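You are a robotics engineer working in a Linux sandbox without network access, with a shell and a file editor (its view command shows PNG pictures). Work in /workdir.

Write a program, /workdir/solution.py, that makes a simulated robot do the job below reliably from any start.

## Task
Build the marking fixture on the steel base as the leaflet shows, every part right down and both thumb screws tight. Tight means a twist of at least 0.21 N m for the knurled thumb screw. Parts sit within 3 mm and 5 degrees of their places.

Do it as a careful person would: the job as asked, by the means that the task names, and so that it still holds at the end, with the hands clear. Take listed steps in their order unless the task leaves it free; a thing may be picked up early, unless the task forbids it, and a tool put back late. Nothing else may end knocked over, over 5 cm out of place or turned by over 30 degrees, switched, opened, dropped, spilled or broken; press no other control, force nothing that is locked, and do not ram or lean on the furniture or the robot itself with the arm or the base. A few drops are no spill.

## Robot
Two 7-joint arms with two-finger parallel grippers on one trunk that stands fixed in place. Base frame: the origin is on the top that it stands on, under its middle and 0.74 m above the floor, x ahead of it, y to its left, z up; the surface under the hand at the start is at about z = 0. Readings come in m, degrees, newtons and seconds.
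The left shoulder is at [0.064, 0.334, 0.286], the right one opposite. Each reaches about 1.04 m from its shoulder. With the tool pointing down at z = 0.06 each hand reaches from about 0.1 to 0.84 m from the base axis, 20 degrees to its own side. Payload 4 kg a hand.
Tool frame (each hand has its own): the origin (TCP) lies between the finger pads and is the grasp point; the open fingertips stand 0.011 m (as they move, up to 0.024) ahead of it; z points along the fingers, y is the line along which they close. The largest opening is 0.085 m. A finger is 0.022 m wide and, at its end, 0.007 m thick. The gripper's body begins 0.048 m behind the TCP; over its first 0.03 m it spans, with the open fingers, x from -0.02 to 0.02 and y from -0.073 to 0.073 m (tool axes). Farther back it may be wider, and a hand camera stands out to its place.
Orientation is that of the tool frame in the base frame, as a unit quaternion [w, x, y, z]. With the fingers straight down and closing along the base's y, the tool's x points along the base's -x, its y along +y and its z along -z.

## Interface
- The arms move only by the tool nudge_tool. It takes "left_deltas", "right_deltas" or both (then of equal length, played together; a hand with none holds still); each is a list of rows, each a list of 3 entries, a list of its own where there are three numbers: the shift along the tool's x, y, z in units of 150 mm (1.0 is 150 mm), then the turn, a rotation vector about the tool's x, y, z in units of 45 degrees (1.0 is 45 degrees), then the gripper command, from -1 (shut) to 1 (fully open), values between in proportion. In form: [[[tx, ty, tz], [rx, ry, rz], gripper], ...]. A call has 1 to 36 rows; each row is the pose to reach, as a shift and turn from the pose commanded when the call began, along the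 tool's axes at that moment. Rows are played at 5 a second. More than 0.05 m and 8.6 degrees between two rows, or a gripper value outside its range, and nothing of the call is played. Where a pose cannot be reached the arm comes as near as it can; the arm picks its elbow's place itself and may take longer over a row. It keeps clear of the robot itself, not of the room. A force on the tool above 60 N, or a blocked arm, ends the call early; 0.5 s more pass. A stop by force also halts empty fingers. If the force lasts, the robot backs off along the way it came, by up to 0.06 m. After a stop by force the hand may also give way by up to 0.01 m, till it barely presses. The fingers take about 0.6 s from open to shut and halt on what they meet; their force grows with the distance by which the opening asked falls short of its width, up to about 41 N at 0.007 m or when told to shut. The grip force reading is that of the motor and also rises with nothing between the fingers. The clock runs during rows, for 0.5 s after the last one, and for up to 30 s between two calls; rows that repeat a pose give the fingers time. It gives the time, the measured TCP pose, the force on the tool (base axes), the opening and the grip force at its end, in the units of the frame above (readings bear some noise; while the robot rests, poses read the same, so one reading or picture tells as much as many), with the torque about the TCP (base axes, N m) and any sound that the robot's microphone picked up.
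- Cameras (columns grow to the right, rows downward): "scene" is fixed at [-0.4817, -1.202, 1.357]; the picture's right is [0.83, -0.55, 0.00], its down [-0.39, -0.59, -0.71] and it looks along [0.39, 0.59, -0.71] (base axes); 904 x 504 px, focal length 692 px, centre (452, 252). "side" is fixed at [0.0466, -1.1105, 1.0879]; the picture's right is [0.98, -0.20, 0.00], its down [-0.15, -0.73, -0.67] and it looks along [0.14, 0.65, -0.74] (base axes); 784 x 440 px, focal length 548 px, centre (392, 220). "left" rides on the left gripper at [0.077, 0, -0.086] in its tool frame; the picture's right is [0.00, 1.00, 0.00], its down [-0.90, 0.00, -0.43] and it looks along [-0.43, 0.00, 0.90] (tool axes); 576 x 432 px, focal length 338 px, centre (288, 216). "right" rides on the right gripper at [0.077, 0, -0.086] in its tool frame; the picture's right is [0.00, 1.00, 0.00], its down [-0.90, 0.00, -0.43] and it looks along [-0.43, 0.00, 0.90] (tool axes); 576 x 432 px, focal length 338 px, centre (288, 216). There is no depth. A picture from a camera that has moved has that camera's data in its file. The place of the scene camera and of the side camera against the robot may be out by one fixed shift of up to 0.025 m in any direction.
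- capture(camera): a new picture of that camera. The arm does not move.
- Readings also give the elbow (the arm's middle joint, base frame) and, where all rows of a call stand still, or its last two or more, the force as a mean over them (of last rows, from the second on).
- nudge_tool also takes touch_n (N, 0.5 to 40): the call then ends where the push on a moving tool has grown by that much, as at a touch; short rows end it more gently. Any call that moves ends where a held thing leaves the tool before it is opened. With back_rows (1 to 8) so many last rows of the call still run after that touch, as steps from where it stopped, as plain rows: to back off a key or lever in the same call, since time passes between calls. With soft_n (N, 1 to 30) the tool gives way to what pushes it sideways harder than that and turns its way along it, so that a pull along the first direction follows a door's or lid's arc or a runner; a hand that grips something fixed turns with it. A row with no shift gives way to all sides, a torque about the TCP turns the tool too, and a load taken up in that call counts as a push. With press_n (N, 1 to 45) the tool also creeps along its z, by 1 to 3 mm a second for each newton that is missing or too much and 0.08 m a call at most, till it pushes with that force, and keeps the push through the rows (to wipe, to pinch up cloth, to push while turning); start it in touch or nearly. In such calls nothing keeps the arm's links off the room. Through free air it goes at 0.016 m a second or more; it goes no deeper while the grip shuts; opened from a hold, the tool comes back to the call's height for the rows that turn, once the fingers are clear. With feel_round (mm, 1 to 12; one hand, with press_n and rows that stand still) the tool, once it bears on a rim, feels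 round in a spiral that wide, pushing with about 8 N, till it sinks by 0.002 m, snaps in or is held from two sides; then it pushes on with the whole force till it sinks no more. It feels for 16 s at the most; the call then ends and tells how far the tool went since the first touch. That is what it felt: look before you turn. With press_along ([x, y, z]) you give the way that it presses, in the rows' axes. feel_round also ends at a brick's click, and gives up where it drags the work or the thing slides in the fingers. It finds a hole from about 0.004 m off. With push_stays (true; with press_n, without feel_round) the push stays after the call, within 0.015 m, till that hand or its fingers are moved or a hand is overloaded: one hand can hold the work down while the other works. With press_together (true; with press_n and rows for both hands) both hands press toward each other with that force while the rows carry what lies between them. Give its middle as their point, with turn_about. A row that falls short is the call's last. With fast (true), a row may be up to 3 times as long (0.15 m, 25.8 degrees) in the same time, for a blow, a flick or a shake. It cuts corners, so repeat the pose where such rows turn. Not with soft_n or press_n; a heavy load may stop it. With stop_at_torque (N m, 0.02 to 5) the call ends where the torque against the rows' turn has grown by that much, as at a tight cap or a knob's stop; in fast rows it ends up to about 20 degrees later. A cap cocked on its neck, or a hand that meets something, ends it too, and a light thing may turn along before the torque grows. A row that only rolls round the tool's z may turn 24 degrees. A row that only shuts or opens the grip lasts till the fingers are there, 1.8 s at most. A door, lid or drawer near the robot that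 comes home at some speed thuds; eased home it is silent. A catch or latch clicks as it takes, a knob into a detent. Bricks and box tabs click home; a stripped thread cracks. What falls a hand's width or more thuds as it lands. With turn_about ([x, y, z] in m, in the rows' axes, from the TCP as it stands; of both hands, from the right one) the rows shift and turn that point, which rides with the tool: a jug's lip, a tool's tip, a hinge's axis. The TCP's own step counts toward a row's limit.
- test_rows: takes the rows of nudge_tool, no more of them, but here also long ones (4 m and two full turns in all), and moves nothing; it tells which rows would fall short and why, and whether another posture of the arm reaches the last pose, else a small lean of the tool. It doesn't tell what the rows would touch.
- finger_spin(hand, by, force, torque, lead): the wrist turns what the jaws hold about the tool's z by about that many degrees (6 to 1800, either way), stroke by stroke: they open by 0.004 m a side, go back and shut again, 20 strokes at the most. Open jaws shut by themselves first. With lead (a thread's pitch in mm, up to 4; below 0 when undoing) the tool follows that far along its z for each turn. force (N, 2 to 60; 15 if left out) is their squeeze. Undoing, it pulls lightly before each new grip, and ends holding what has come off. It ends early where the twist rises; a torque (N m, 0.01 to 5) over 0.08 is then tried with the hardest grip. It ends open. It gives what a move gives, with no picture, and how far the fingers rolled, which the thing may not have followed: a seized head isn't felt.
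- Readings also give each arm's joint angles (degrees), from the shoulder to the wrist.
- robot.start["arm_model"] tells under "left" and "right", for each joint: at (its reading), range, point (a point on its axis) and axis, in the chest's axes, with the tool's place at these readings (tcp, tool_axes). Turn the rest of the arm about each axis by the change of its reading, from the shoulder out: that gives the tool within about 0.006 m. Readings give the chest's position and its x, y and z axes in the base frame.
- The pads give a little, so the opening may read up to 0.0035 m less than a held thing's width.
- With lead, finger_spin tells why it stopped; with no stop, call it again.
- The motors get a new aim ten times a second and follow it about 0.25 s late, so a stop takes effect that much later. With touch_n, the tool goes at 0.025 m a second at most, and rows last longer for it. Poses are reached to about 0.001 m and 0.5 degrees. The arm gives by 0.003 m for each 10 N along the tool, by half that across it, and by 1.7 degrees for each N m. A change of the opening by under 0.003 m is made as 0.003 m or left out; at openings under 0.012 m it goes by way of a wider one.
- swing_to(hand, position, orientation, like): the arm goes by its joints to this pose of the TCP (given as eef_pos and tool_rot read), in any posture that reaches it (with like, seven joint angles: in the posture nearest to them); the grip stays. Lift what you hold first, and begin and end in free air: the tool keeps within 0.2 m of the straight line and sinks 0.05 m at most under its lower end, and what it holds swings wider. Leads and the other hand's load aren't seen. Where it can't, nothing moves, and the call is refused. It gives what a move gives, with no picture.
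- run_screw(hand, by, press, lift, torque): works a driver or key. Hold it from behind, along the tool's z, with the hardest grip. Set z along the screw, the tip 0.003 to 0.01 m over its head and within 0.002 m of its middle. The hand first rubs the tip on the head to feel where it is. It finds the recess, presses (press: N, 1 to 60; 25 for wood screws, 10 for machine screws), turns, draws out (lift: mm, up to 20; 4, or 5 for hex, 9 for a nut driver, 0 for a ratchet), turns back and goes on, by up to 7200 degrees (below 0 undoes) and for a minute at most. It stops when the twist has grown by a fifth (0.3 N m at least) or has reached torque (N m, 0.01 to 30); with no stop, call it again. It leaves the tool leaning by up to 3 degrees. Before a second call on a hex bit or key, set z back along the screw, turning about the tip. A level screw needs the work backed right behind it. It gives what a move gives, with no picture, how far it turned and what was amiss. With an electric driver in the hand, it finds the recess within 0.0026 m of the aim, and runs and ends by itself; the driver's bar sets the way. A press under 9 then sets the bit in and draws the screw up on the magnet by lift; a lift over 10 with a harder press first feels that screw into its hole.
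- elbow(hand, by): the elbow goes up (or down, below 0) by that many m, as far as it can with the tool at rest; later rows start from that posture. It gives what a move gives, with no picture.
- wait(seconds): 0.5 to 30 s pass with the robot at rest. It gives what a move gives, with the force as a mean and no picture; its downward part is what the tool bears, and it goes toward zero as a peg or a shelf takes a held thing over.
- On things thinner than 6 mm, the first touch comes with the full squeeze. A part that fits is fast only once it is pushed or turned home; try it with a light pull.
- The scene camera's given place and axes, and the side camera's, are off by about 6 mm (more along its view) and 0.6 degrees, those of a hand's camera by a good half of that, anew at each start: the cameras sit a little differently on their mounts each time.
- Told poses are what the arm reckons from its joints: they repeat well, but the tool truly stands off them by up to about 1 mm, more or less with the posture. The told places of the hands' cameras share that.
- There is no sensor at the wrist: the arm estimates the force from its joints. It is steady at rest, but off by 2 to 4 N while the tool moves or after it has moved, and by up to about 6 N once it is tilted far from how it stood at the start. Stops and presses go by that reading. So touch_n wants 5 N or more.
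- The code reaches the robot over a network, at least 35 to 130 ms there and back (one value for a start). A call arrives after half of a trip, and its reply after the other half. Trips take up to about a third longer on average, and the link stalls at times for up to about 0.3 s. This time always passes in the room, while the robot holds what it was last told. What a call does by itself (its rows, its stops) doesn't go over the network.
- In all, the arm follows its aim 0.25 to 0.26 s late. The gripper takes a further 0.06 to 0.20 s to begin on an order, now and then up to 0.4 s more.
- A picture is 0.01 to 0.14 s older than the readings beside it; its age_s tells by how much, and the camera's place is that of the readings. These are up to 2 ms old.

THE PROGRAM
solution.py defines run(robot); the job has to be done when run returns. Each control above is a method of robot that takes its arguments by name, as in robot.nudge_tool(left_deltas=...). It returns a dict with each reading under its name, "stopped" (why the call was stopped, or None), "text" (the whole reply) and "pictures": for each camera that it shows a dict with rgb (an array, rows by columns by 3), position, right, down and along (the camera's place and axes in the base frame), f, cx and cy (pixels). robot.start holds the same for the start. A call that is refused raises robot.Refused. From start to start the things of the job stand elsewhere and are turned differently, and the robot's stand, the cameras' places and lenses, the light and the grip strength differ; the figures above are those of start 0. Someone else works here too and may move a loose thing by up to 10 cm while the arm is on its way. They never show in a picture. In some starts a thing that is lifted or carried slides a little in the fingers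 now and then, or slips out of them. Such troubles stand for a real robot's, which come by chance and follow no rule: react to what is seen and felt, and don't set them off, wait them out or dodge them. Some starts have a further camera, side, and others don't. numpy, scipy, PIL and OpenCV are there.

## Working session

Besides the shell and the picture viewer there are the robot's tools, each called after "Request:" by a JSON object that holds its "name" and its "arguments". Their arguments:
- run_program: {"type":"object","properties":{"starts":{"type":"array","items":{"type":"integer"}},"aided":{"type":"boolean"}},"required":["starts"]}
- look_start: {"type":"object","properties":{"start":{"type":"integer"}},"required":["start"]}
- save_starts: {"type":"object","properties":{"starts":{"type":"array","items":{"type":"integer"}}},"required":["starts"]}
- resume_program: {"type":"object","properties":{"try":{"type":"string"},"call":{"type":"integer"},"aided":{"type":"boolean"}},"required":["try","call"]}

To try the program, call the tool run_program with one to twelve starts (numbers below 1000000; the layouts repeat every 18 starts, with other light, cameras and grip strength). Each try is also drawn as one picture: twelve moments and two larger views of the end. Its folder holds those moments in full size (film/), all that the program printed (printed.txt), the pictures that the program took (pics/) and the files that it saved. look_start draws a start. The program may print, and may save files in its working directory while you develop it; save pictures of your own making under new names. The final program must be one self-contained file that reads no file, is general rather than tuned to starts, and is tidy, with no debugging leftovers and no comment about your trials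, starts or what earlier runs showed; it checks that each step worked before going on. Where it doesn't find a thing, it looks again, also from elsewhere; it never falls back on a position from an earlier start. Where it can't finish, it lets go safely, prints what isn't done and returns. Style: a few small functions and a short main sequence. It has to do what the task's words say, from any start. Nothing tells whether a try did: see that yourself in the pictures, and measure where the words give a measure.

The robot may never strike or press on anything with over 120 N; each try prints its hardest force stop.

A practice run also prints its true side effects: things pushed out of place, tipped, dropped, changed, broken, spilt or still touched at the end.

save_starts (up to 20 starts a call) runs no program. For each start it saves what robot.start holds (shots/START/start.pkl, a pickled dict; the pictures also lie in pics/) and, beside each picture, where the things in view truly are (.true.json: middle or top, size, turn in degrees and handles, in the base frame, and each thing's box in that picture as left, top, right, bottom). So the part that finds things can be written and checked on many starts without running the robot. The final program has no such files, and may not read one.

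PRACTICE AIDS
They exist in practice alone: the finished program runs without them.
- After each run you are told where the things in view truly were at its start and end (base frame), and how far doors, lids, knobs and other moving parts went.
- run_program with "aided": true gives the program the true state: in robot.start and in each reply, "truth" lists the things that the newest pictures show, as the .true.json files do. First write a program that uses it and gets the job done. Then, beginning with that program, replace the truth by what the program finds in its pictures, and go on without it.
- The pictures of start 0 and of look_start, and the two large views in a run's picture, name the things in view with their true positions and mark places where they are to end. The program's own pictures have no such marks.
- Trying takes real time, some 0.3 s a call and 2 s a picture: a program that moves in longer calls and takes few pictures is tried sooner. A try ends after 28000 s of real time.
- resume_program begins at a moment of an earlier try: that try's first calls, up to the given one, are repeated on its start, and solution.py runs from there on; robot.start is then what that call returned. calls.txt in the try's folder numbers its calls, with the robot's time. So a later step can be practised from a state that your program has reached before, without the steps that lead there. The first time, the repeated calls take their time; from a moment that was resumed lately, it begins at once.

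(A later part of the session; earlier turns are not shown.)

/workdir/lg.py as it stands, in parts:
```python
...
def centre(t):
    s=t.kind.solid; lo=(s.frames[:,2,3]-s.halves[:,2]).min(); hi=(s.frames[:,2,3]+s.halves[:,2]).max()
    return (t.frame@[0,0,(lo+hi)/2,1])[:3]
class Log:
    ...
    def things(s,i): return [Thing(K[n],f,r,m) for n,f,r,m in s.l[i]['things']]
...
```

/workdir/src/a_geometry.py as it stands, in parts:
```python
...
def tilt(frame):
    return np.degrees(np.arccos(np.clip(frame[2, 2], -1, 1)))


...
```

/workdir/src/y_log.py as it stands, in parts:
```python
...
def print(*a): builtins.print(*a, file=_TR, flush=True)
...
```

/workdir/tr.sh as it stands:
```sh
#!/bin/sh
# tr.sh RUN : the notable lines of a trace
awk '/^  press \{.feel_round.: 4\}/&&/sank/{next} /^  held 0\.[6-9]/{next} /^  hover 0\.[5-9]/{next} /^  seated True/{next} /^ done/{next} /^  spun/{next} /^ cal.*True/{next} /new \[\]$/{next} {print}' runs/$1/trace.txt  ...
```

Request:
{"name": "run_program", "arguments": {"starts": [19,21,22,24,26,27,28,29,30,31,34,35], "aided": true}}

```text
start 19: the program ran to its end; ended at 287 s after 104 calls; force stops 0; side effects: none; picture: runs/022_start19/film.png
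truly, at the start (base frame, m): blue nest plate middle [0.387, 0.286, 0.017], turned -7.0 degrees; dowel pin middle [0.371, 0.003, 0.015], turned -62.0 degrees; grooved post middle [0.457, -0.28, 0.046], turned -90.0 degrees; dowel pin middle [0.212, -0.336, 0.015], turned 106.0 degrees; grooved post middle [0.457, -0.34, 0.046], turned 90.0 degrees; round spigot middle [0.647, 0.35, 0.011], turned -96.0 degrees; brass stop pin middle [0.424, 0.116, 0.019], turned 39.0 degrees; round spigot middle [0.345, 0.566, 0.011], turned -120.0 degrees; brass stop pin middle [0.461, 0.081, 0.019], turned 128.0 degrees; round spigot middle [0.191, 0.41, 0.011], turned -142.0 degrees; brass stop pin middle [0.43, 0.359, 0.019], turned -79.0 degrees; orange beam shield middle [0.291, -0.186, 0.049], turned -88.0 degrees; knurled thumb screw middle [0.534, -0.357, 0.014], turned -155.0 degrees; knurled thumb screw middle [0.281, -0.439, 0.014], turned 145.0 degrees; shield rest middle [0.291, -0.186, 0.01], turned -88.0 degrees; fixture leaflet middle [0.624, -0.02, 0.133], turned -83.0 degrees
truly, at the end (base frame, m): blue nest plate middle [0.387, 0.286, 0.017], turned -7.0 degrees; dowel pin middle [0.371, 0.003, 0.015], turned -62.0 degrees; grooved post middle [0.457, -0.28, 0.046], turned -90.0 degrees; dowel pin middle [0.212, -0.336, 0.015], turned 106.0 degrees; grooved post middle [0.457, -0.34, 0.046], turned 90.0 degrees; round spigot middle [0.647, 0.35, 0.011], turned -96.0 degrees; brass stop pin middle [0.424, 0.116, 0.019], turned 39.0 degrees; round spigot middle [0.345, 0.566, 0.011], turned -120.0 degrees; brass stop pin middle [0.461, 0.081, 0.019], turned 128.0 degrees; round spigot middle [0.191, 0.41, 0.011], turned -142.0 degrees; brass stop pin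 middle [0.43, 0.359, 0.019], turned -79.0 degrees; orange beam shield middle [0.291, -0.186, 0.049], turned -88.0 degrees; knurled thumb screw middle [0.534, -0.357, 0.014], turned -155.0 degrees; knurled thumb screw middle [0.281, -0.439, 0.014], turned 145.0 degrees
END [t287 v30 cpu54] ['CRASH'] []

start 21: the program ran to its end; ended at 304 s after 115 calls; force stops 0; side effects: none; picture: runs/022_start21/film.png
truly, at the start (base frame, m): blue nest plate middle [0.379, 0.252, 0.017], turned 1.0 degrees; dowel pin middle [0.423, -0.116, 0.015], turned 51.0 degrees; grooved post middle [0.393, -0.375, 0.046], turned -95.0 degrees; dowel pin middle [0.417, -0.197, 0.015], turned -95.0 degrees; grooved post middle [0.388, -0.435, 0.046], turned 85.0 degrees; round spigot middle [0.183, 0.477, 0.011], turned -123.0 degrees; brass stop pin middle [0.41, 0.082, 0.019], turned -139.0 degrees; round spigot middle [0.573, 0.361, 0.011], turned 173.0 degrees; brass stop pin middle [0.12, 0.16, 0.019], turned -77.0 degrees; round spigot middle [0.309, 0.513, 0.011], turned -95.0 degrees; brass stop pin middle [0.092, 0.41, 0.019], turned 145.0 degrees; orange beam shield middle [0.283, -0.234, 0.049], turned -108.0 degrees; knurled thumb screw middle [0.313, -0.368, 0.024], turned -95.0 degrees; knurled thumb screw middle [0.475, -0.356, 0.014], turned 68.0 degrees; plate rest middle [0.379, 0.252, 0.006], turned -89.0 degrees; fixture leaflet middle [0.622, -0.081, 0.133], turned -93.0 degrees
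truly, at the end (base frame, m): blue nest plate middle [0.379, 0.252, 0.017], turned 1.0 degrees; dowel pin middle [0.423, -0.116, 0.015], turned 51.0 degrees; grooved post middle [0.393, -0.375, 0.046], turned -95.0 degrees; dowel pin middle [0.25, 0.103, 0.018], turned -56.0 degrees; grooved post middle [0.388, -0.435, 0.046], turned 85.0 degrees; round spigot middle [0.183, 0.477, 0.011], turned -123.0 degrees; brass stop pin middle [0.41, 0.082, 0.019], turned -139.0 degrees; round spigot middle [0.573, 0.361, 0.011], turned 173.0 degrees; brass stop pin middle [0.12, 0.16, 0.019], turned -77.0 degrees; round spigot middle [0.309, 0.513, 0.011], turned -95.0 degrees; brass stop pin middle [0.092, 0.41, 0.019], turned 145.0 degrees; orange beam shield middle [0.283, -0.234, 0.049], turned -108.0 degrees; knurled thumb screw middle [0.313, -0.368, 0.024], turned -95.0 degrees; knurled thumb screw middle [0.475, -0.356, 0.014], turned 68.0 degrees
END [t304 v31 cpu53] ['CRASH'] []

start 22: the program ran to its end; ended at 2227 s after 735 calls; force stops 0; side effects: none; picture: runs/022_start22/film.png
truly, at the start (base frame, m): blue nest plate middle [0.376, 0.185, 0.017], turned 1.0 degrees; dowel pin middle [0.554, -0.177, 0.015], turned 77.0 degrees; grooved post middle [0.461, -0.376, 0.046], turned -96.0 degrees; dowel pin middle [0.214, -0.415, 0.015], turned 57.0 degrees; grooved post middle [0.456, -0.436, 0.046], turned 84.0 degrees; round spigot middle [0.551, 0.375, 0.011], turned -74.0 degrees; brass stop pin middle [0.29, 0.46, 0.019], turned 88.0 degrees; round spigot middle [0.617, 0.236, 0.011], turned 90.0 degrees; brass stop pin middle [0.444, -0.146, 0.019], turned 46.0 degrees; round spigot middle [0.551, -0.054, 0.011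], turned 32.0 degrees; brass stop pin middle [0.307, 0.406, 0.019], turned 168.0 degrees; orange beam shield middle [0.416, -0.274, 0.049], turned -84.0 degrees; knurled thumb screw middle [0.382, -0.368, 0.024], turned -96.0 degrees; knurled thumb screw middle [0.402, -0.522, 0.014], turned 3.0 degrees; plate rest middle [0.376, 0.185, 0.006], turned -89.0 degrees; shield rest middle [0.416, -0.274, 0.01], turned -84.0 degrees
truly, at the end (base frame, m): blue nest plate middle [0.264, -0.054, 0.023], turned -90.0 degrees; dowel pin middle [0.25, -0.163, 0.018], turned -126.0 degrees; grooved post middle [0.337, -0.175, 0.046], turned 90.0 degrees; dowel pin middle [0.25, 0.053, 0.018], turned 169.0 degrees; grooved post middle [0.337, 0.065, 0.046], turned -90.0 degrees; round spigot middle [0.264, -0.124, 0.029], turned -100.0 degrees; brass stop pin middle [0.284, -0.153, 0.037], turned 13.0 degrees; round spigot middle [0.264, -0.055, 0.029], turned -78.0 degrees; brass stop pin middle [0.284, -0.013, 0.037], turned 106.0 degrees; round spigot middle [0.263, 0.015, 0.029], turned 99.0 degrees; brass stop pin middle [0.284, -0.084, 0.037], turned -67.0 degrees; orange beam shield middle [0.337, -0.054, 0.073], turned 180.0 degrees; knurled thumb screw middle [0.264, -0.19, 0.032], turned 116.0 degrees; knurled thumb screw middle [0.264, 0.08, 0.032], turned -4.0 degrees
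END [t2227 v156 cpu197] [] []

start 24: the program ran to its end; ended at 536 s after 193 calls; force stops 0; side effects: none; picture: runs/022_start24/film.png
truly, at the start (base frame, m): blue nest plate middle [0.291, 0.2, 0.017], turned -4.0 degrees; dowel pin middle [0.171, -0.176, 0.015], turned -167.0 degrees; grooved post middle [0.457, -0.38, 0.046], turned -90.0 degrees; dowel pin middle [0.242, -0.356, 0.015], turned -89.0 degrees; grooved post middle [0.457, -0.44, 0.046], turned 90.0 degrees; round spigot middle [0.175, 0.373, 0.011], turned 52.0 degrees; brass stop pin middle [0.534, 0.079, 0.019], turned -143.0 degrees; round spigot middle [0.517, 0.38, 0.017], turned -115.0 degrees; brass stop pin middle [0.447, 0.453, 0.019], turned 107.0 degrees; round spigot middle [0.261, 0.368, 0.011], turned -60.0 degrees; brass stop pin middle [0.449, -0.041, 0.019], turned -151.0 degrees; orange beam shield middle [0.382, -0.279, 0.049], turned -91.0 degrees; knurled thumb screw middle [0.401, -0.349, 0.018], turned 89.0 degrees; knurled thumb screw middle [0.555, -0.477, 0.014], turned 85.0 degrees; fixture leaflet middle [0.636, -0.164, 0.133], turned -87.0 degrees; shield rest middle [0.382, -0.279, 0.01], turned -91.0 degrees
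truly, at the end (base frame, m): blue nest plate middle [0.291, 0.2, 0.017], turned -4.0 degrees; dowel pin middle [0.171, -0.176, 0.015], turned -167.0 degrees; grooved post middle [0.457, -0.38, 0.046], turned -90.0 degrees; dowel pin middle [0.25, 0.053, 0.018], turned -44.0 degrees; grooved post middle [0.457, -0.44, 0.046], turned 90.0 degrees; round spigot middle [0.175, 0.373, 0.011], turned 52.0 degrees; brass stop pin middle [0.534, 0.079, 0.019], turned -143.0 degrees; round spigot middle [0.517, 0.38, 0.017], turned -115.0 degrees; brass stop pin middle [0.447, 0.453, 0.019], turned 107.0 degrees; round spigot middle [0.261, 0.368, 0.011], turned -60.0 degrees; brass stop pin middle [0.449, -0.041, 0.019], turned -151.0 degrees; orange beam shield middle [0.382, -0.279, 0.049], turned -91.0 degrees; knurled thumb screw middle [0.401, -0.349, 0.018], turned 89.0 degrees; knurled thumb screw middle [0.555, -0.477, 0.014], turned 85.0 degrees
END [t536 v55 cpu87] ['dowel'] []

start 26: the program ran to its end; ended at 1880 s after 592 calls; force stops 0; side effects: none; picture: runs/022_start26/film.png
truly, at the start (base frame, m): blue nest plate middle [0.406, 0.279, 0.017], turned -3.0 degrees; dowel pin middle [0.497, -0.379, 0.015], turned 180.0 degrees; grooved post middle [0.441, -0.275, 0.046], turned -89.0 degrees; dowel pin middle [0.435, -0.424, 0.015], turned -118.0 degrees; grooved post middle [0.442, -0.335, 0.046], turned 91.0 degrees; round spigot middle [0.323, 0.555, 0.011], turned -17.0 degrees; brass stop pin middle [0.224, 0.528, 0.019], turned -3.0 degrees; round spigot middle [0.164, 0.395, 0.011], turned -156.0 degrees; brass stop pin middle [0.287, 0.35, 0.019], turned 168.0 degrees; round spigot middle [0.575, 0.402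, 0.011], turned 86.0 degrees; brass stop pin middle [0.516, 0.075, 0.019], turned 106.0 degrees; orange beam shield middle [0.369, -0.181, 0.049], turned -74.0 degrees; knurled thumb screw middle [0.213, -0.304, 0.014], turned -177.0 degrees; knurled thumb screw middle [0.378, -0.432, 0.014], turned 157.0 degrees; plate rest middle [0.406, 0.279, 0.006], turned -93.0 degrees; spigot block middle [0.377, 0.428, 0.008], turned -90.0 degrees
truly, at the end (base frame, m): blue nest plate middle [0.264, 0.045, 0.023], turned -90.0 degrees; dowel pin middle [0.25, -0.063, 0.018], turned 101.0 degrees; grooved post middle [0.337, -0.075, 0.046], turned 90.0 degrees; dowel pin middle [0.25, 0.153, 0.018], turned 87.0 degrees; grooved post middle [0.337, 0.165, 0.046], turned -90.0 degrees; round spigot middle [0.264, -0.025, 0.029], turned 93.0 degrees; brass stop pin middle [0.283, -0.055, 0.037], turned -124.0 degrees; round spigot middle [0.264, 0.115, 0.029], turned 112.0 degrees; brass stop pin middle [0.283, 0.015, 0.037], turned 122.0 degrees; round spigot middle [0.263, 0.044, 0.029], turned -11.0 degrees; brass stop pin middle [0.284, 0.086, 0.037], turned -6.0 degrees; orange beam shield middle [0.337, 0.044, 0.073], turned -180.0 degrees; knurled thumb screw middle [0.264, -0.09, 0.032], turned -19.0 degrees; knurled thumb screw middle [0.264, 0.18, 0.032], turned 52.0 degrees
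END [t1880 v125 cpu136] [] []

start 27: the program ran to its end; ended at 1218 s after 443 calls; force stops 0; side effects: none; picture: runs/022_start27/film.png
truly, at the start (base frame, m): blue nest plate middle [0.43, 0.192, 0.017], turned 7.0 degrees; dowel pin middle [0.574, -0.35, 0.015], turned 94.0 degrees; grooved post middle [0.434, -0.417, 0.046], turned -100.0 degrees; dowel pin middle [0.467, -0.066, 0.015], turned 164.0 degrees; grooved post middle [0.424, -0.476, 0.046], turned 80.0 degrees; round spigot middle [0.176, 0.276, 0.011], turned -65.0 degrees; brass stop pin middle [0.38, 0.463, 0.019], turned -57.0 degrees; round spigot middle [0.268, 0.437, 0.011], turned -178.0 degrees; brass stop pin middle [0.52, 0.291, 0.019], turned -151.0 degrees; round spigot middle [0.521, 0.453, 0.011], turned -65.0 degrees; brass stop pin middle [0.649, 0.314, 0.019], turned -14.0 degrees; orange beam shield middle [0.293, -0.281, 0.049], turned -90.0 degrees; knurled thumb screw middle [0.356, -0.403, 0.024], turned -100.0 degrees; knurled thumb screw middle [0.319, -0.491, 0.018], turned -78.0 degrees; fixture leaflet middle [0.643, -0.103, 0.133], turned -93.0 degrees; spigot block middle [0.377, 0.327, 0.008], turned -90.0 degrees
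truly, at the end (base frame, m): blue nest plate middle [0.43, 0.192, 0.017], turned 7.0 degrees; dowel pin middle [0.25, 0.053, 0.018], turned -10.0 degrees; grooved post middle [0.434, -0.417, 0.046], turned -100.0 degrees; dowel pin middle [0.25, -0.163, 0.018], turned -19.0 degrees; grooved post middle [0.424, -0.476, 0.046], turned 80.0 degrees; round spigot middle [0.176, 0.276, 0.011], turned -65.0 degrees; brass stop pin middle [0.38, 0.463, 0.019], turned -57.0 degrees; round spigot middle [0.268, 0.437, 0.011], turned -178.0 degrees; brass stop pin middle [0.52, 0.291, 0.019], turned -151.0 degrees; round spigot middle [0.521, 0.453, 0.011], turned -65.0 degrees; brass stop pin middle [0.649, 0.314, 0.019], turned -14.0 degrees; orange beam shield middle [0.293, -0.281, 0.049], turned -90.0 degrees; knurled thumb screw middle [0.356, -0.403, 0.024], turned -100.0 degrees; knurled thumb screw middle [0.319, -0.491, 0.018], turned -78.0 degrees
END [t1218 v130 cpu138] ['dowel'] []

start 28: the program ran to its end; ended at 1193 s after 381 calls; force stops 0; side effects: none; picture: runs/022_start28/film.png
truly, at the start (base frame, m): blue nest plate middle [0.361, 0.195, 0.017], turned 0.0 degrees; dowel pin middle [0.273, -0.348, 0.015], turned -20.0 degrees; grooved post middle [0.377, -0.415, 0.046], turned -75.0 degrees; dowel pin middle [0.183, -0.191, 0.015], turned 7.0 degrees; grooved post middle [0.392, -0.473, 0.046], turned 105.0 degrees; round spigot middle [0.366, 0.399, 0.013], turned 163.0 degrees; brass stop pin middle [0.376, 0.11, 0.019], turned 155.0 degrees; round spigot middle [0.091, 0.227, 0.011], turned 127.0 degrees; brass stop pin middle [0.462, -0.07, 0.019], turned -73.0 degrees; round spigot middle [0.519, 0.085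, 0.011], turned -19.0 degrees; brass stop pin middle [0.488, -0.035, 0.019], turned -69.0 degrees; orange beam shield middle [0.382, -0.267, 0.049], turned -79.0 degrees; knurled thumb screw middle [0.557, -0.358, 0.014], turned -101.0 degrees; knurled thumb screw middle [0.487, -0.431, 0.014], turned 131.0 degrees; shield rest middle [0.382, -0.267, 0.01], turned -79.0 degrees; plate rest middle [0.361, 0.195, 0.006], turned -90.0 degrees
truly, at the end (base frame, m): blue nest plate middle [0.264, -0.055, 0.023], turned -90.0 degrees; dowel pin middle [0.25, 0.053, 0.018], turned 147.0 degrees; grooved post middle [0.377, -0.415, 0.046], turned -75.0 degrees; dowel pin middle [0.25, -0.163, 0.018], turned 101.0 degrees; grooved post middle [0.392, -0.473, 0.046], turned 105.0 degrees; round spigot middle [0.366, 0.399, 0.013], turned 163.0 degrees; brass stop pin middle [0.376, 0.11, 0.019], turned 155.0 degrees; round spigot middle [0.091, 0.227, 0.011], turned 127.0 degrees; brass stop pin middle [0.462, -0.07, 0.019], turned -73.0 degrees; round spigot middle [0.519, 0.085, 0.011], turned -19.0 degrees; brass stop pin middle [0.488, -0.035, 0.019], turned -69.0 degrees; orange beam shield middle [0.382, -0.267, 0.049], turned -79.0 degrees; knurled thumb screw middle [0.264, 0.08, 0.032], turned 53.0 degrees; knurled thumb screw middle [0.492, -0.114, 0.02], turned 117.0 degrees
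END [t1193 v96 cpu167] ['thumb screw'] []

start 29: the program ran to its end; ended at 2197 s after 726 calls; force stops 0; side effects: none; picture: runs/022_start29/film.png
truly, at the start (base frame, m): blue nest plate middle [0.338, 0.167, 0.017], turned 2.0 degrees; dowel pin middle [0.142, -0.341, 0.015], turned -116.0 degrees; grooved post middle [0.404, -0.479, 0.046], turned -109.0 degrees; dowel pin middle [0.431, -0.251, 0.015], turned 126.0 degrees; grooved post middle [0.384, -0.536, 0.046], turned 71.0 degrees; round spigot middle [0.04, 0.199, 0.011], turned -144.0 degrees; brass stop pin middle [0.102, 0.26, 0.019], turned -59.0 degrees; round spigot middle [0.561, 0.252, 0.011], turned -158.0 degrees; brass stop pin middle [0.362, 0.349, 0.019], turned 167.0 degrees; round spigot middle [0.375, 0.03, 0.011], turned -168.0 degrees; brass stop pin middle [0.35, 0.407, 0.019], turned -114.0 degrees; orange beam shield middle [0.301, -0.333, 0.049], turned -92.0 degrees; knurled thumb screw middle [0.471, -0.336, 0.014], turned 167.0 degrees; knurled thumb screw middle [0.486, -0.469, 0.014], turned 170.0 degrees; plate rest middle [0.338, 0.167, 0.006], turned -88.0 degrees; fixture leaflet middle [0.618, -0.157, 0.133], turned -92.0 degrees
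truly, at the end (base frame, m): blue nest plate middle [0.214, -0.105, 0.023], turned -90.0 degrees; dowel pin middle [0.2, 0.003, 0.018], turned 10.0 degrees; grooved post middle [0.287, -0.225, 0.046], turned 90.0 degrees; dowel pin middle [0.2, -0.213, 0.018], turned -59.0 degrees; grooved post middle [0.287, 0.015, 0.046], turned -90.0 degrees; round spigot middle [0.214, -0.035, 0.029], turned -178.0 degrees; brass stop pin middle [0.234, -0.064, 0.037], turned -14.0 degrees; round spigot middle [0.214, -0.174, 0.029], turned 21.0 degrees; brass stop pin middle [0.234, -0.133, 0.037], turned -24.0 degrees; round spigot middle [0.214, -0.104, 0.029], turned -32.0 degrees; brass stop pin middle [0.234, -0.203, 0.037], turned -174.0 degrees; orange beam shield middle [0.287, -0.106, 0.073], turned 0.0 degrees; knurled thumb screw middle [0.214, -0.24, 0.032], turned 64.0 degrees; knurled thumb screw middle [0.214, 0.03, 0.032], turned 58.0 degrees
END [t2196 v152 cpu183] [] ['aside screw', 'aside screw']

start 30: the program ran to its end; ended at 3021 s after 943 calls; force stops 0; side effects: none; picture: runs/022_start30/film.png
truly, at the start (base frame, m): blue nest plate middle [0.401, 0.192, 0.017], turned 2.0 degrees; dowel pin middle [0.442, -0.209, 0.015], turned 1.0 degrees; grooved post middle [0.352, -0.394, 0.046], turned -84.0 degrees; dowel pin middle [0.158, -0.123, 0.015], turned -83.0 degrees; grooved post middle [0.359, -0.454, 0.046], turned 96.0 degrees; round spigot middle [0.312, 0.392, 0.012], turned 147.0 degrees; brass stop pin middle [0.134, 0.076, 0.019], turned -71.0 degrees; round spigot middle [0.164, 0.384, 0.011], turned -47.0 degrees; brass stop pin middle [0.578, 0.35, 0.019], turned -51.0 degrees; round spigot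 middle [0.395, 0.474, 0.011], turned -159.0 degrees; brass stop pin middle [0.46, 0.039, 0.019], turned 47.0 degrees; orange beam shield middle [0.265, -0.286, 0.049], turned -80.0 degrees; knurled thumb screw middle [0.478, -0.428, 0.014], turned 99.0 degrees; knurled thumb screw middle [0.545, -0.449, 0.014], turned 150.0 degrees; fixture leaflet middle [0.631, -0.104, 0.133], turned -94.0 degrees; plate rest middle [0.401, 0.192, 0.006], turned -88.0 degrees
truly, at the end (base frame, m): blue nest plate middle [0.265, -0.055, 0.023], turned -90.0 degrees; dowel pin middle [0.25, 0.053, 0.018], turned 60.0 degrees; grooved post middle [0.337, 0.065, 0.046], turned -90.0 degrees; dowel pin middle [0.25, -0.163, 0.018], turned -34.0 degrees; grooved post middle [0.383, 0.031, 0.01], turned -6.0 degrees; round spigot middle [0.264, -0.054, 0.029], turned -109.0 degrees; brass stop pin middle [0.284, -0.084, 0.037], turned -131.0 degrees; round spigot middle [0.264, 0.015, 0.029], turned -126.0 degrees; brass stop pin middle [0.284, -0.153, 0.037], turned 44.0 degrees; round spigot middle [0.264, -0.124, 0.029], turned 40.0 degrees; brass stop pin middle [0.284, -0.014, 0.037], turned 136.0 degrees; orange beam shield middle [0.265, -0.286, 0.049], turned -80.0 degrees; knurled thumb screw middle [0.264, -0.19, 0.032], turned 98.0 degrees; knurled thumb screw middle [0.264, 0.08, 0.032], turned 116.0 degrees
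END [t3021 v212 cpu351] ['grooved post'] ['aside screw', 'aside screw', 'aside spigot', 'aside spigot', 'aside pin']

start 31: the program ran to its end; ended at 1911 s after 653 calls; force stops 0; side effects: none; picture: runs/022_start31/film.png
truly, at the start (base frame, m): blue nest plate middle [0.353, 0.345, 0.017], turned 0.0 degrees; dowel pin middle [0.401, -0.37, 0.015], turned 56.0 degrees; grooved post middle [0.473, -0.231, 0.046], turned -95.0 degrees; dowel pin middle [0.207, -0.361, 0.015], turned 142.0 degrees; grooved post middle [0.468, -0.291, 0.046], turned 85.0 degrees; round spigot middle [0.112, 0.515, 0.011], turned 31.0 degrees; brass stop pin middle [0.363, 0.215, 0.019], turned -37.0 degrees; round spigot middle [0.558, 0.447, 0.011], turned -160.0 degrees; brass stop pin middle [0.34, 0.402, 0.019], turned 33.0 degrees; round spigot middle [0.427, 0.182, 0.011], turned 154.0 degrees; brass stop pin middle [0.486, 0.224, 0.019], turned 156.0 degrees; orange beam shield middle [0.355, -0.134, 0.049], turned -83.0 degrees; knurled thumb screw middle [0.073, -0.172, 0.014], turned -68.0 degrees; knurled thumb screw middle [0.235, -0.3, 0.014], turned 121.0 degrees; plate rest middle [0.353, 0.345, 0.006], turned -90.0 degrees; shield rest middle [0.355, -0.134, 0.01], turned -83.0 degrees
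truly, at the end (base frame, m): blue nest plate middle [0.214, 0.094, 0.023], turned -90.0 degrees; dowel pin middle [0.2, 0.203, 0.018], turned -169.0 degrees; grooved post middle [0.287, -0.025, 0.046], turned 90.0 degrees; dowel pin middle [0.2, -0.013, 0.018], turned 101.0 degrees; grooved post middle [0.287, 0.215, 0.046], turned -90.0 degrees; round spigot middle [0.213, 0.025, 0.029], turned -150.0 degrees; brass stop pin middle [0.234, 0.135, 0.037], turned -5.0 degrees; round spigot middle [0.214, 0.094, 0.029], turned 153.0 degrees; brass stop pin middle [0.234, -0.005, 0.037], turned -25.0 degrees; round spigot middle [0.214, 0.164, 0.029], turned -47.0 degrees; brass stop pin middle [0.234, 0.066, 0.037], turned -8.0 degrees; orange beam shield middle [0.287, 0.094, 0.073], turned -180.0 degrees; knurled thumb screw middle [0.214, -0.04, 0.032], turned 86.0 degrees; knurled thumb screw middle [0.214, 0.23, 0.032], turned -41.0 degrees
END [t1911 v137 cpu180] [] ['aside screw']

start 34: the program ran to its end; ended at 1335 s after 420 calls; force stops 0; side effects: none; picture: runs/022_start34/film.png
truly, at the start (base frame, m): blue nest plate middle [0.273, 0.255, 0.017], turned -3.0 degrees; dowel pin middle [0.059, -0.243, 0.015], turned 167.0 degrees; grooved post middle [0.41, -0.333, 0.046], turned -93.0 degrees; dowel pin middle [0.397, -0.447, 0.015], turned -18.0 degrees; grooved post middle [0.407, -0.393, 0.046], turned 87.0 degrees; round spigot middle [0.182, 0.474, 0.011], turned -137.0 degrees; brass stop pin middle [0.247, 0.504, 0.019], turned 7.0 degrees; round spigot middle [0.465, 0.524, 0.011], turned 39.0 degrees; brass stop pin middle [0.39, 0.189, 0.019], turned -148.0 degrees; round spigot middle [0.398, 0.052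, 0.011], turned -172.0 degrees; brass stop pin middle [0.42, 0.463, 0.019], turned 144.0 degrees; orange beam shield middle [0.267, -0.226, 0.049], turned -91.0 degrees; knurled thumb screw middle [0.511, -0.4, 0.014], turned -180.0 degrees; knurled thumb screw middle [0.479, -0.482, 0.014], turned -30.0 degrees; fixture leaflet middle [0.595, 0.038, 0.133], turned -88.0 degrees; plate rest middle [0.273, 0.255, 0.006], turned -93.0 degrees
truly, at the end (base frame, m): blue nest plate middle [0.213, -0.006, 0.023], turned -90.0 degrees; grooved post middle [0.41, -0.333, 0.046], turned -93.0 degrees; dowel pin middle [0.2, 0.103, 0.018], turned 55.0 degrees; grooved post middle [0.407, -0.393, 0.046], turned 87.0 degrees; round spigot middle [0.182, 0.474, 0.011], turned -137.0 degrees; brass stop pin middle [0.247, 0.504, 0.019], turned 7.0 degrees; round spigot middle [0.465, 0.524, 0.011], turned 39.0 degrees; brass stop pin middle [0.39, 0.189, 0.019], turned -148.0 degrees; round spigot middle [0.398, 0.052, 0.011], turned -172.0 degrees; orange beam shield middle [0.267, -0.226, 0.049], turned -91.0 degrees; knurled thumb screw middle [0.511, -0.4, 0.014], turned -180.0 degrees; knurled thumb screw middle [0.214, 0.13, 0.032], turned 9.0 degrees
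END [t1335 v88 cpu170] ['thumb screw'] []

start 35: the program ran to its end; ended at 342 s after 115 calls; force stops 0; side effects: none; picture: runs/022_start35/film.png
truly, at the start (base frame, m): blue nest plate middle [0.397, 0.297, 0.017], turned 5.0 degrees; dowel pin middle [0.218, -0.368, 0.015], turned 79.0 degrees; grooved post middle [0.413, -0.281, 0.046], turned -57.0 degrees; dowel pin middle [0.125, -0.181, 0.015], turned 51.0 degrees; grooved post middle [0.446, -0.331, 0.046], turned 123.0 degrees; round spigot middle [0.207, 0.538, 0.011], turned 134.0 degrees; brass stop pin middle [0.391, 0.203, 0.019], turned 75.0 degrees; round spigot middle [0.59, 0.485, 0.011], turned 157.0 degrees; brass stop pin middle [0.3, 0.514, 0.019], turned 12.0 degrees; round spigot middle [0.18, 0.305, 0.011], turned 38.0 degrees; brass stop pin middle [0.511, 0.448, 0.019], turned -126.0 degrees; orange beam shield middle [0.341, -0.182, 0.049], turned -90.0 degrees; knurled thumb screw middle [0.346, -0.325, 0.024], turned -57.0 degrees; knurled thumb screw middle [0.373, -0.421, 0.017], turned -43.0 degrees; fixture leaflet middle [0.603, -0.037, 0.133], turned -87.0 degrees; shield rest middle [0.341, -0.182, 0.01], turned -90.0 degrees
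truly, at the end (base frame, m): blue nest plate middle [0.397, 0.297, 0.017], turned 5.0 degrees; dowel pin middle [0.25, 0.153, 0.018], turned -37.0 degrees; grooved post middle [0.413, -0.281, 0.046], turned -57.0 degrees; dowel pin middle [0.125, -0.181, 0.015], turned 51.0 degrees; grooved post middle [0.446, -0.331, 0.046], turned 123.0 degrees; round spigot middle [0.207, 0.538, 0.011], turned 134.0 degrees; brass stop pin middle [0.391, 0.203, 0.019], turned 75.0 degrees; round spigot middle [0.59, 0.485, 0.011], turned 157.0 degrees; brass stop pin middle [0.3, 0.514, 0.019], turned 12.0 degrees; round spigot middle [0.18, 0.305, 0.011], turned 38.0 degrees; brass stop pin middle [0.511, 0.448, 0.019], turned -126.0 degrees; orange beam shield middle [0.341, -0.182, 0.049], turned -90.0 degrees; knurled thumb screw middle [0.346, -0.325, 0.024], turned -57.0 degrees; knurled thumb screw middle [0.373, -0.421, 0.017], turned -43.0 degrees
END [t342 v31 cpu74] ['CRASH'] []
```

```bash
cd /workdir; for s in 19 21 35; do echo "== $s"; tail -9 runs/022_start$s/trace.txt | cut -c1-160; done; echo == 24; ./tr.sh 022_start24 200 | tail -25
```

```text
== 19
    found = find(kind, views, self.scene(*[thing for thing in self.loose(kind) if thing.rating < SURE]), self.middle[:2] + offset, reach)
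  File "solution.py", line 788, in find
    places = likely_places(kind, stances, grid(middle, reach, stride, Solid() if kind.levels else scene), views, scene)
  File "solution.py", line 778, in likely_places
    return points[np.concatenate(shares) > 0.3, 0] - heights[0] * UP
           ~~~~~~^^^^^^^^^^^^^^^^^^^^^^^^^^^^^^^^^
IndexError: boolean index did not match indexed array along axis 1; size of axis is 83006 but size of corresponding boolean axis is 2

END [t287 v30 cpu54]
== 21
    found = find(kind, views, self.scene(*[thing for thing in self.loose(kind) if thing.rating < SURE]), self.middle[:2] + offset, reach)
  File "solution.py", line 788, in find
    places = likely_places(kind, stances, grid(middle, reach, stride, Solid() if kind.levels else scene), views, scene)
  File "solution.py", line 778, in likely_places
    return points[np.concatenate(shares) > 0.3, 0] - heights[0] * UP
           ~~~~~~^^^^^^^^^^^^^^^^^^^^^^^^^^^^^^^^^
IndexError: boolean index did not match indexed array along axis 1; size of axis is 80444 but size of corresponding boolean axis is 2

END [t304 v31 cpu53]
== 35
    found = find(kind, views, self.scene(*[thing for thing in self.loose(kind) if thing.rating < SURE]), self.middle[:2] + offset, reach)
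  File "solution.py", line 788, in find
    places = likely_places(kind, stances, grid(middle, reach, stride, Solid() if kind.levels else scene), views, scene)
  File "solution.py", line 778, in likely_places
    return points[np.concatenate(shares) > 0.3, 0] - heights[0] * UP
           ~~~~~~^^^^^^^^^^^^^^^^^^^^^^^^^^^^^^^^^
IndexError: boolean index did not match indexed array along axis 1; size of axis is 83006 but size of corresponding boolean axis is 2

END [t342 v31 cpu74]
== 24
 update [t154 v22] 12 new [leaflet [ 638 -164  136] t0 h3 r0.73, shield [ 381 -278   50] t0 h88 r0.80, plate [292 200  17] t0 h86 r0.93, block [437 355   9] t0 h90 r0.90, post [ 458 -438   43] t0 h90 
STEP dowel (-42, 108) [t154 v22]
 update [t215 v25] 3 new [dowel [ 242 -355   15] t180 h-180 r0.87]
 part dowel [ 242 -355   15] t180 h-180 r0.87 err [0.2 1.2 0. ] true t0 y-89.0
 move [t215 v25] direct C1.15 left g0.77 c0.38/0.00 lean0/0
  held 0.0 [0. 0. 0.] [ 0. -0. -0.]
  press {feel_round: 4} [-0.6 -0.9  0.2] [0.2 0.5 1.2] ank and bears again, or is held from two sides
  seated False 1 0.75 0 [-2.  -0.8  3.3]
 lead dowel [ 396 -360   16] t0 h0 r0.46
 update [t336 v34] 3 new [post [ 455 -442   43] t0 h90 r0.74] doubt [post [ 458 -438   43] t0 h90 r0.50]
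 lead dowel [ 548 -457   21] t141 h141 r0.54
 update [t368 v37] 3 new [post [ 457 -379   47] t0 h-91 r0.79, post [ 457 -439   42] t0 h90 r0.68, dowel [ 399 -354   18] t51 h-48 r0.61] doubt [post [ 455 -442   43] t0 h90 r0.54]
 lead dowel [ 332 -453    6] t90 h-1 r0.51
 update [t425 v43] 3 new [block [ 377 -410    9] t0 h90 r0.59, dowel [ 391 -358   35] t32 h-162 r0.56]
 update [t453 v46] 3 new [dowel [ 552 -492   15] t0 h0 r0.65]
 lead dowel [ 418 -371   32] t59 h-23 r0.54
 update [t501 v52] 3 new [dowel [ 552 -462   15] t36 h159 r0.59]
FAILED no dowel is to be seen
Not finished: no dowel is to be seen
END [t536 v55]
```

```bash
cd /workdir && echo == 27; ./tr.sh 022_start27 180 | head -40; echo == 28;  ./tr.sh 022_start28 170 | sed -n '/STEP thumb screw (-28, -135)/,$p' | head -24; echo == 34;  ./tr.sh 022_start34 170 | sed -n '/STEP thumb screw (-28, -135)/,$p' | head -30
```

```text
== 27
 update [t166 v22] 12 new [leaflet [ 644 -102  137] t0 h-3 r0.86, shield [ 293 -280   48] t0 h90 r0.90, plate [430 191  17] t0 h97 r0.93, block [377 327   8] t0 h90 r0.90, block [ 
STEP dowel (-42, 108) [t166 v22]
 update [t221 v25] 3 new [dowel [ 575 -348   15] t180 h-16 r0.73]
 part dowel [ 575 -348   15] t180 h-16 r0.73 err [0.5 1.7 0. ] true t0 y94.0
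 move [t221 v25] direct C1.33 right g0.86 c0.35/0.12 lean10/10
  held 0.39 [-1.   0.1 -0.7] [ 0.   0.3 -0. ]
  press {feel_round: 4} [ 1.1 -0.3 -0.3] [0.3 0.3 2. ] ank and bears again, or is held from two sides
STEP dowel (-42, -108) [t287 v29]
 update [t308 v32] 3 new [dowel [467 -65  15] t0 h40 r0.74]
 part dowel [467 -65  15] t0 h40 r0.74 err [-0.2  1.2  0. ] true t0 y164.0
 move [t308 v32] direct C1.00 left g0.77 c0.07/0.16 lean0/0
  held 0.33 [-0.5  0.  -0.2] [ 0.   0.1 -0. ]
  press {feel_round: 4} [-0.8  0.7  0.7] [13.7 -5.5  5.1] 
  seated False 1 0.82 0 [ 0.3 -2.1  3.1]
 lead dowel [ 385 -265   15] t149 h180 r0.41
 lead dowel [ 321 -459   32] t51 h74 r0.52
 lead dowel [ 250 -163   33] t149 h-100 r0.51
 lead dowel [ 351 -404   45] t137 h-66 r0.50
 update [t530 v50] 3 new [dowel [ 257 -184   33] t0 h0 r0.57]
 lead dowel [ 273 -242   15] t32 h-39 r0.39
 lead dowel [ 305 -464   21] t0 h0 r0.44
 lead dowel [ 306 -242   15] t0 h-0 r0.35
 lead dowel [ 355 -398   38] t30 h40 r0.31
 lead dowel [ 313 -507   20] t15 h-1 r0.41
 lead dowel [ 352 -409   45] t37 h-45 r0.46
 lead dowel [ 262 -179   33] t0 h0 r0.55
 lead dowel [253 442  27] t34 h-120 r0.39
 lead dowel [317 262  15] t144 h23 r0.48
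 lead dowel [172 264  27] t90 h52 r0.39
 lead dowel [245 420  36] t42 h-118 r0.39
 lead dowel [496 439  20] t120 h-133 r0.45
 lead dowel [273 418  37] t180 h180 r0.45
 lead dowel [527 435  21] t43 h3 r0.42
 lead dowel [ 106 -409   15] t0 h0 r0.38
 lead dowel [198 290  15] t32 h41 r0.37
 lead dowel [  78 -204   15] t0 h0 r0.37
 update [t1175 v127] 3 new [dowel [ 245 -161   22] t0 h-0 r0.73]
FAILED no dowel is to be seen
Not finished: no dowel is to be seen
END [t1218 v130]
== 28
STEP thumb screw (-28, -135) [t820 v60]
 update [t855 v63] 3 new [spigot [516  81  13] t0 h-3 r0.75, screw [ 493 -115   20] t180 h-179 r0.65]
 part screw [ 493 -115   20] t180 h-179 r0.65 err [ 0.7 -0.9  0.2] true t180 y117.0
thumb screw: there is no room to take the thumb screw
 update [t886 v66] 3 new [screw [ 493 -115   20] t180 h-177 r0.71]
 part screw [ 493 -115   20] t180 h-177 r0.71 err [ 0.6 -1.5  0.2] true t180 y117.0
thumb screw: there is no room to take the thumb screw
 update [t911 v69] 3 new [screw [ 491 -115   20] t180 h-174 r0.71]
 part screw [ 491 -115   20] t180 h-174 r0.71 err [-0.8 -0.8  0.2] true t180 y117.0
thumb screw: there is no room to take the thumb screw
 update [t945 v72] 3 new [screw [ 491 -116   20] t180 h177 r0.70]
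 part screw [ 491 -116   20] t180 h177 r0.70 err [-0.6 -1.6  0.2] true t180 y117.0
thumb screw: there is no room to take the thumb screw
 update [t977 v75] 3 new [spigot [506  61  28] t0 h-1 r0.65, screw [ 492 -116   20] t180 h-178 r0.71]
 part screw [ 492 -116   20] t180 h-178 r0.71 err [ 0.1 -1.7  0.2] true t180 y117.0
thumb screw: there is no room to take the thumb screw
 update [t1007 v78] 3 new [spigot [525  66  28] t0 h3 r0.71, screw [ 492 -114   20] t180 h62 r0.68] doubt [spigot [506  61  28] t0 h-1 r0.20]
 part screw [ 492 -114   20] t180 h62 r0.68 err [ 0.1 -0.3  0.2] true t180 y117.0
thumb screw: there is no room to take the thumb screw
 update [t1035 v81] 3 new [spigot [517  81  13] t0 h2 r0.67, screw [ 491 -115   20] t180 h176 r0.68] doubt [spigot [525  66  28] t0 h3 r0.52]
 part screw [ 491 -115   20] t180 h176 r0.68 err [-0.6 -1.1  0.2] true t180 y117.0
thumb screw: there is no room to take the thumb screw
 update [t1060 v84] 3 new [screw [ 492 -115   20] t180 h-177 r0.69]
 part screw [ 492 -115   20] t180 h-177 r0.69 err [-0.1 -0.6  0.2] true t180 y117.0
== 34
STEP thumb screw (-28, -135) [t922 v63]
 lead screw [459 504  34] t21 h128 r0.49
 lead screw [ 267 -538   14] t90 h-112 r0.38
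 lead screw [200 465  24] t24 h2 r0.37
 lead screw [ 523 -414   38] t0 h5 r0.32
 update [t1083 v76] 3 new [screw [ 511 -400   14] t90 h-86 r0.75]
 update [t1096 v77] 1 new [screw [ 511 -400   14] t90 h89 r0.69]
 part screw [ 511 -400   14] t90 h89 r0.69 err [-0.   0.2 -0.4] true t90 y-180.0
thumb screw: there is no room to take the thumb screw
 update [t1117 v78] 1 new [screw [ 511 -400   14] t90 h94 r0.68]
 part screw [ 511 -400   14] t90 h94 r0.68 err [ 0.2  0.2 -0.4] true t90 y-180.0
thumb screw: there is no room to take the thumb screw
 update [t1137 v79] 1 new [screw [ 511 -400   14] t90 h-91 r0.61]
 part screw [ 511 -400   14] t90 h-91 r0.61 err [ 0.  -0.1 -0.4] true t90 y-180.0
thumb screw: there is no room to take the thumb screw
 update [t1158 v80] 1 new [screw [ 511 -400   14] t90 h-90 r0.61]
 part screw [ 511 -400   14] t90 h-90 r0.61 err [ 0.5  0.1 -0.4] true t90 y-180.0
thumb screw: there is no room to take the thumb screw
 update [t1178 v81] 1 new [screw [ 511 -400   14] t90 h89 r0.56]
 part screw [ 511 -400   14] t90 h89 r0.56 err [ 0.4  0.1 -0.4] true t90 y-180.0
thumb screw: there is no room to take the thumb screw
 update [t1200 v82] 1 new [screw [ 511 -400   14] t90 h-95 r0.70]
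 part screw [ 511 -400   14] t90 h-95 r0.70 err [ 0.   0.4 -0.4] true t90 y-180.0
thumb screw: there is no room to take the thumb screw
 update [t1222 v83] 1 new [screw [ 511 -400   14] t90 h-91 r0.70]
 part screw [ 511 -400   14] t90 h-91 r0.70 err [-0.4  0.3 -0.4] true t90 y-180.0
thumb screw: there is no room to take the thumb screw
 update [t1245 v84] 1 new [screw [ 511 -400   14] t90 h90 r0.72]
 part screw [ 511 -400   14] t90 h90 r0.72 err [-0.   0.3 -0.4] true t90 y-180.0
thumb screw: there is no room to take the thumb screw
```

```bash
cd /workdir && for s in 19 21 35; do echo "== $s"; ./tr.sh 022_start$s 420 | sed '/Traceback/,$d' | tail -7; done; cat > /tmp/d.py <<'E'
import sys; sys.path.insert(0,'/workdir')
from lg import *
for run,i in (('022_start34',80),('022_start28',66)):
    L=Log(run); print(run)
    for t in L.things(i): print('  ',t.kind.name,(centre(t)*1e3).round(),round(tilt(t.frame)),round(np.degrees(np.arctan2(t.frame[1,0],t.frame[0,0]))),round(t.rating,2),t.mounted)
E
python /tmp/d.py; ./tr.sh 022_start28 170 | sed -n '/STEP thumb screw (-28, 135)/,/STEP thumb screw (-28, -135)/p'
```

```text
== 19
 update [t160 v22] 12 new [leaflet [625 -20 137] t0 h7 r0.85, shield [ 292 -187   50] t0 h92 r0.89, plate [386 286  18] t0 h83 r0.90, block [376 427   8] t0 h90 r0.89, block [ 377 -310    9] t0 h90 r0.84, post [ 457 -280   47] t0 h-90 r0.85, post [ 457 -340   47] t0 h90 r0.78, spigot [646 351  11] t0 h-124 r0.82, spigot [343 565  11] t0 h-121 r0.79, spigot [190 409  11] t0 h-116 r0.71, screw [ 535 -357   14] t90 h115
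STEP dowel (-42, 108) [t160 v22]
 lead dowel [ 91 287  15] t0 h0 r0.47
 lead dowel [198 402  29] t129 h180 r0.53
 lead dowel [331 543  28] t90 h-150 r0.46
 update [t276 v30] 3 new [] doubt [pin [429 359  19] t0 h0 r0.51]
 lead dowel [ 27 375   9] t90 h-75 r0.44
== 21
 update [t214 v25] 3 new [dowel [ 417 -196   15] t0 h80 r0.80]
 part dowel [ 417 -196   15] t0 h80 r0.80 err [0.  0.5 0. ] true t0 y-95.0
 move [t214 v25] direct C0.88 right g0.77 c0.00/0.11 lean0/0
  held 0.09 [0.2 0.  0.1] [ 0. -0.  0.]
  press {feel_round: 4} [-0.1 -0.3 -0. ] [ 0.8 -0.3  1.6] ank and bears again, or is held from two sides
  seated False 1 0.73 0 [-0.8  0.3  4.4]
 lead dowel [773 -72   6] t90 h132 r0.52
== 35
 part dowel [ 218 -368   15] t0 h0 r0.77 err [-0.1 -0.5  0. ] true t0 y79.0
 move [t222 v25] direct C1.35 left g0.87 c0.41/0.07 lean5/5
  held 0.19 [-0.5 -0.  -0.2] [-0.   0.1  0. ]
  press {feel_round: 4} [ 3.  -1.8 -1.2] [-1.2 -0.1  1.9] ank and bears again, or is held from two sides
  seated False 1 0.75 0 [-2.2  1.3  3.3]
 update [t323 v31] 3 new [spigot [177 304  11] t0 h5 r0.82]
 lead dowel [747 -64  15] t0 h-0 r0.52
022_start34
   steel base [242.  -5.   9.] 0 0 1 True
   leaflet [594.  39. 136.] 0 3 0.84 False
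   beam shield [ 267. -226.   50.] 0 89 0.71 False
   spigot block [325. 379.   9.] 0 90 0.87 False
   screw block [ 328. -358.    9.] 0 87 0.8 False
   grooved post [ 410. -333.   47.] 0 -95 0.77 False
   grooved post [ 406. -393.   46.] 0 87 0.73 False
   spigot [463. 527.  13.] 15 -49 0.59 False
   spigot [397.  53.  11.] 0 78 0.79 False
   spigot [180. 474.  11.] 0 -3 0.67 False
   brass pin [417. 465.  19.] 0 0 0.79 False
   brass pin [388. 191.  19.] 0 0 0.77 False
   brass pin [245. 505.  19.] 0 0 0.78 False
   dowel [199. 102.  18.] 0 0 1.0 True
   dowel [ 200. -114.   18.] 0 0 1.0 True
   nest plate [214.  -6.  23.] 0 0 1.0 True
   thumb screw [213. 129.  32.] 0 0 1.0 True
   thumb screw [ 511. -400.   14.] 90 -90 0.61 False
022_start28
   steel base [292. -56.  10.] 0 0 1 True
   leaflet [683. -71. 135.] 0 4 0.84 False
   beam shield [ 383. -267.   52.] 0 101 0.69 False
   spigot block [376. 326.   8.] 0 90 0.9 False
   screw block [ 306. -465.   10.] 0 105 0.84 False
   grooved post [ 376. -415.   48.] 0 -81 0.75 False
   grooved post [ 391. -471.   49.] 0 106 0.77 False
   brass pin [460. -70.  19.] 0 0 0.7 False
   brass pin [376. 109.  19.] 0 0 0.78 False
   brass pin [487. -34.  19.] 0 0 0.71 False
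   dowel [249.  52.  18.] 0 0 1.0 True
   dowel [ 251. -164.   19.] 0 0 1.0 True
   nest plate [264. -56.  24.] 0 0 1.0 True
   thumb screw [263.  79.  32.] 0 0 1.0 True
   spigot [516.  81.  13.] 0 -3 0.79 False
   spigot [365. 397.  13.] 30 -2 0.65 False
   spigot [ 91. 225.  11.] 0 3 0.47 False
   thumb screw [ 493. -115.   20.] 180 -177 0.71 False
STEP thumb screw (-28, 135) [t435 v41]
 update [t464 v44] 3 new [screw [ 485 -431   14] t90 h41 r0.69]
 part screw [ 485 -431   14] t90 h41 r0.69 err [-1.5 -0.4 -0.4] true t90 y131.0
 move [t464 v44] direct C1.78 right g0.74 c0.28/0.77 lean30/60
   STOP travel stopped (right hand): the held thing left the tool; the commanded pose is now the measured one
   SOUND [heard: thud]
   POSTURE [ 31.  40. -20.  73.  33.  93.  94.] [ 87.  49. -18.  98.  63.  87.  26.]
thumb screw: stopped (right hand): the held thing left the tool; the commanded pose is now the measured one
  LOST at [ 0.455 -0.12   0.191] from [ 0.474 -0.416  0.014] 0.0
  seated False 2 0.17 0 [-0.6 -0.4 -0.1]
 lead screw [ 477 -114   20] t0 h0 r0.00
 update [t541 v50] 3 new [spigot [516  83  12] t0 h0 r0.79, screw [ 492 -114   20] t180 h172 r0.74]
 update [t570 v53] 3 new [screw [ 557 -359   14] t90 h-12 r0.61]
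 part screw [ 557 -359   14] t90 h-12 r0.61 err [-0.3 -0.8 -0.4] true t90 y-101.0
 move [t570 v53] direct C1.77 right g0.74 c0.28/0.75 lean30/60
  held 0.46 [-0.7  0.1 -0.5] [-0. -0. -0.]
  press {feel_round: 4} [-0.   0.9 -3. ] [ 11.7 -11.6   9.7] 
   STOP run the twist at the wrist rose to the torque asked for
STEP thumb screw (-28, -135) [t820 v60]
```

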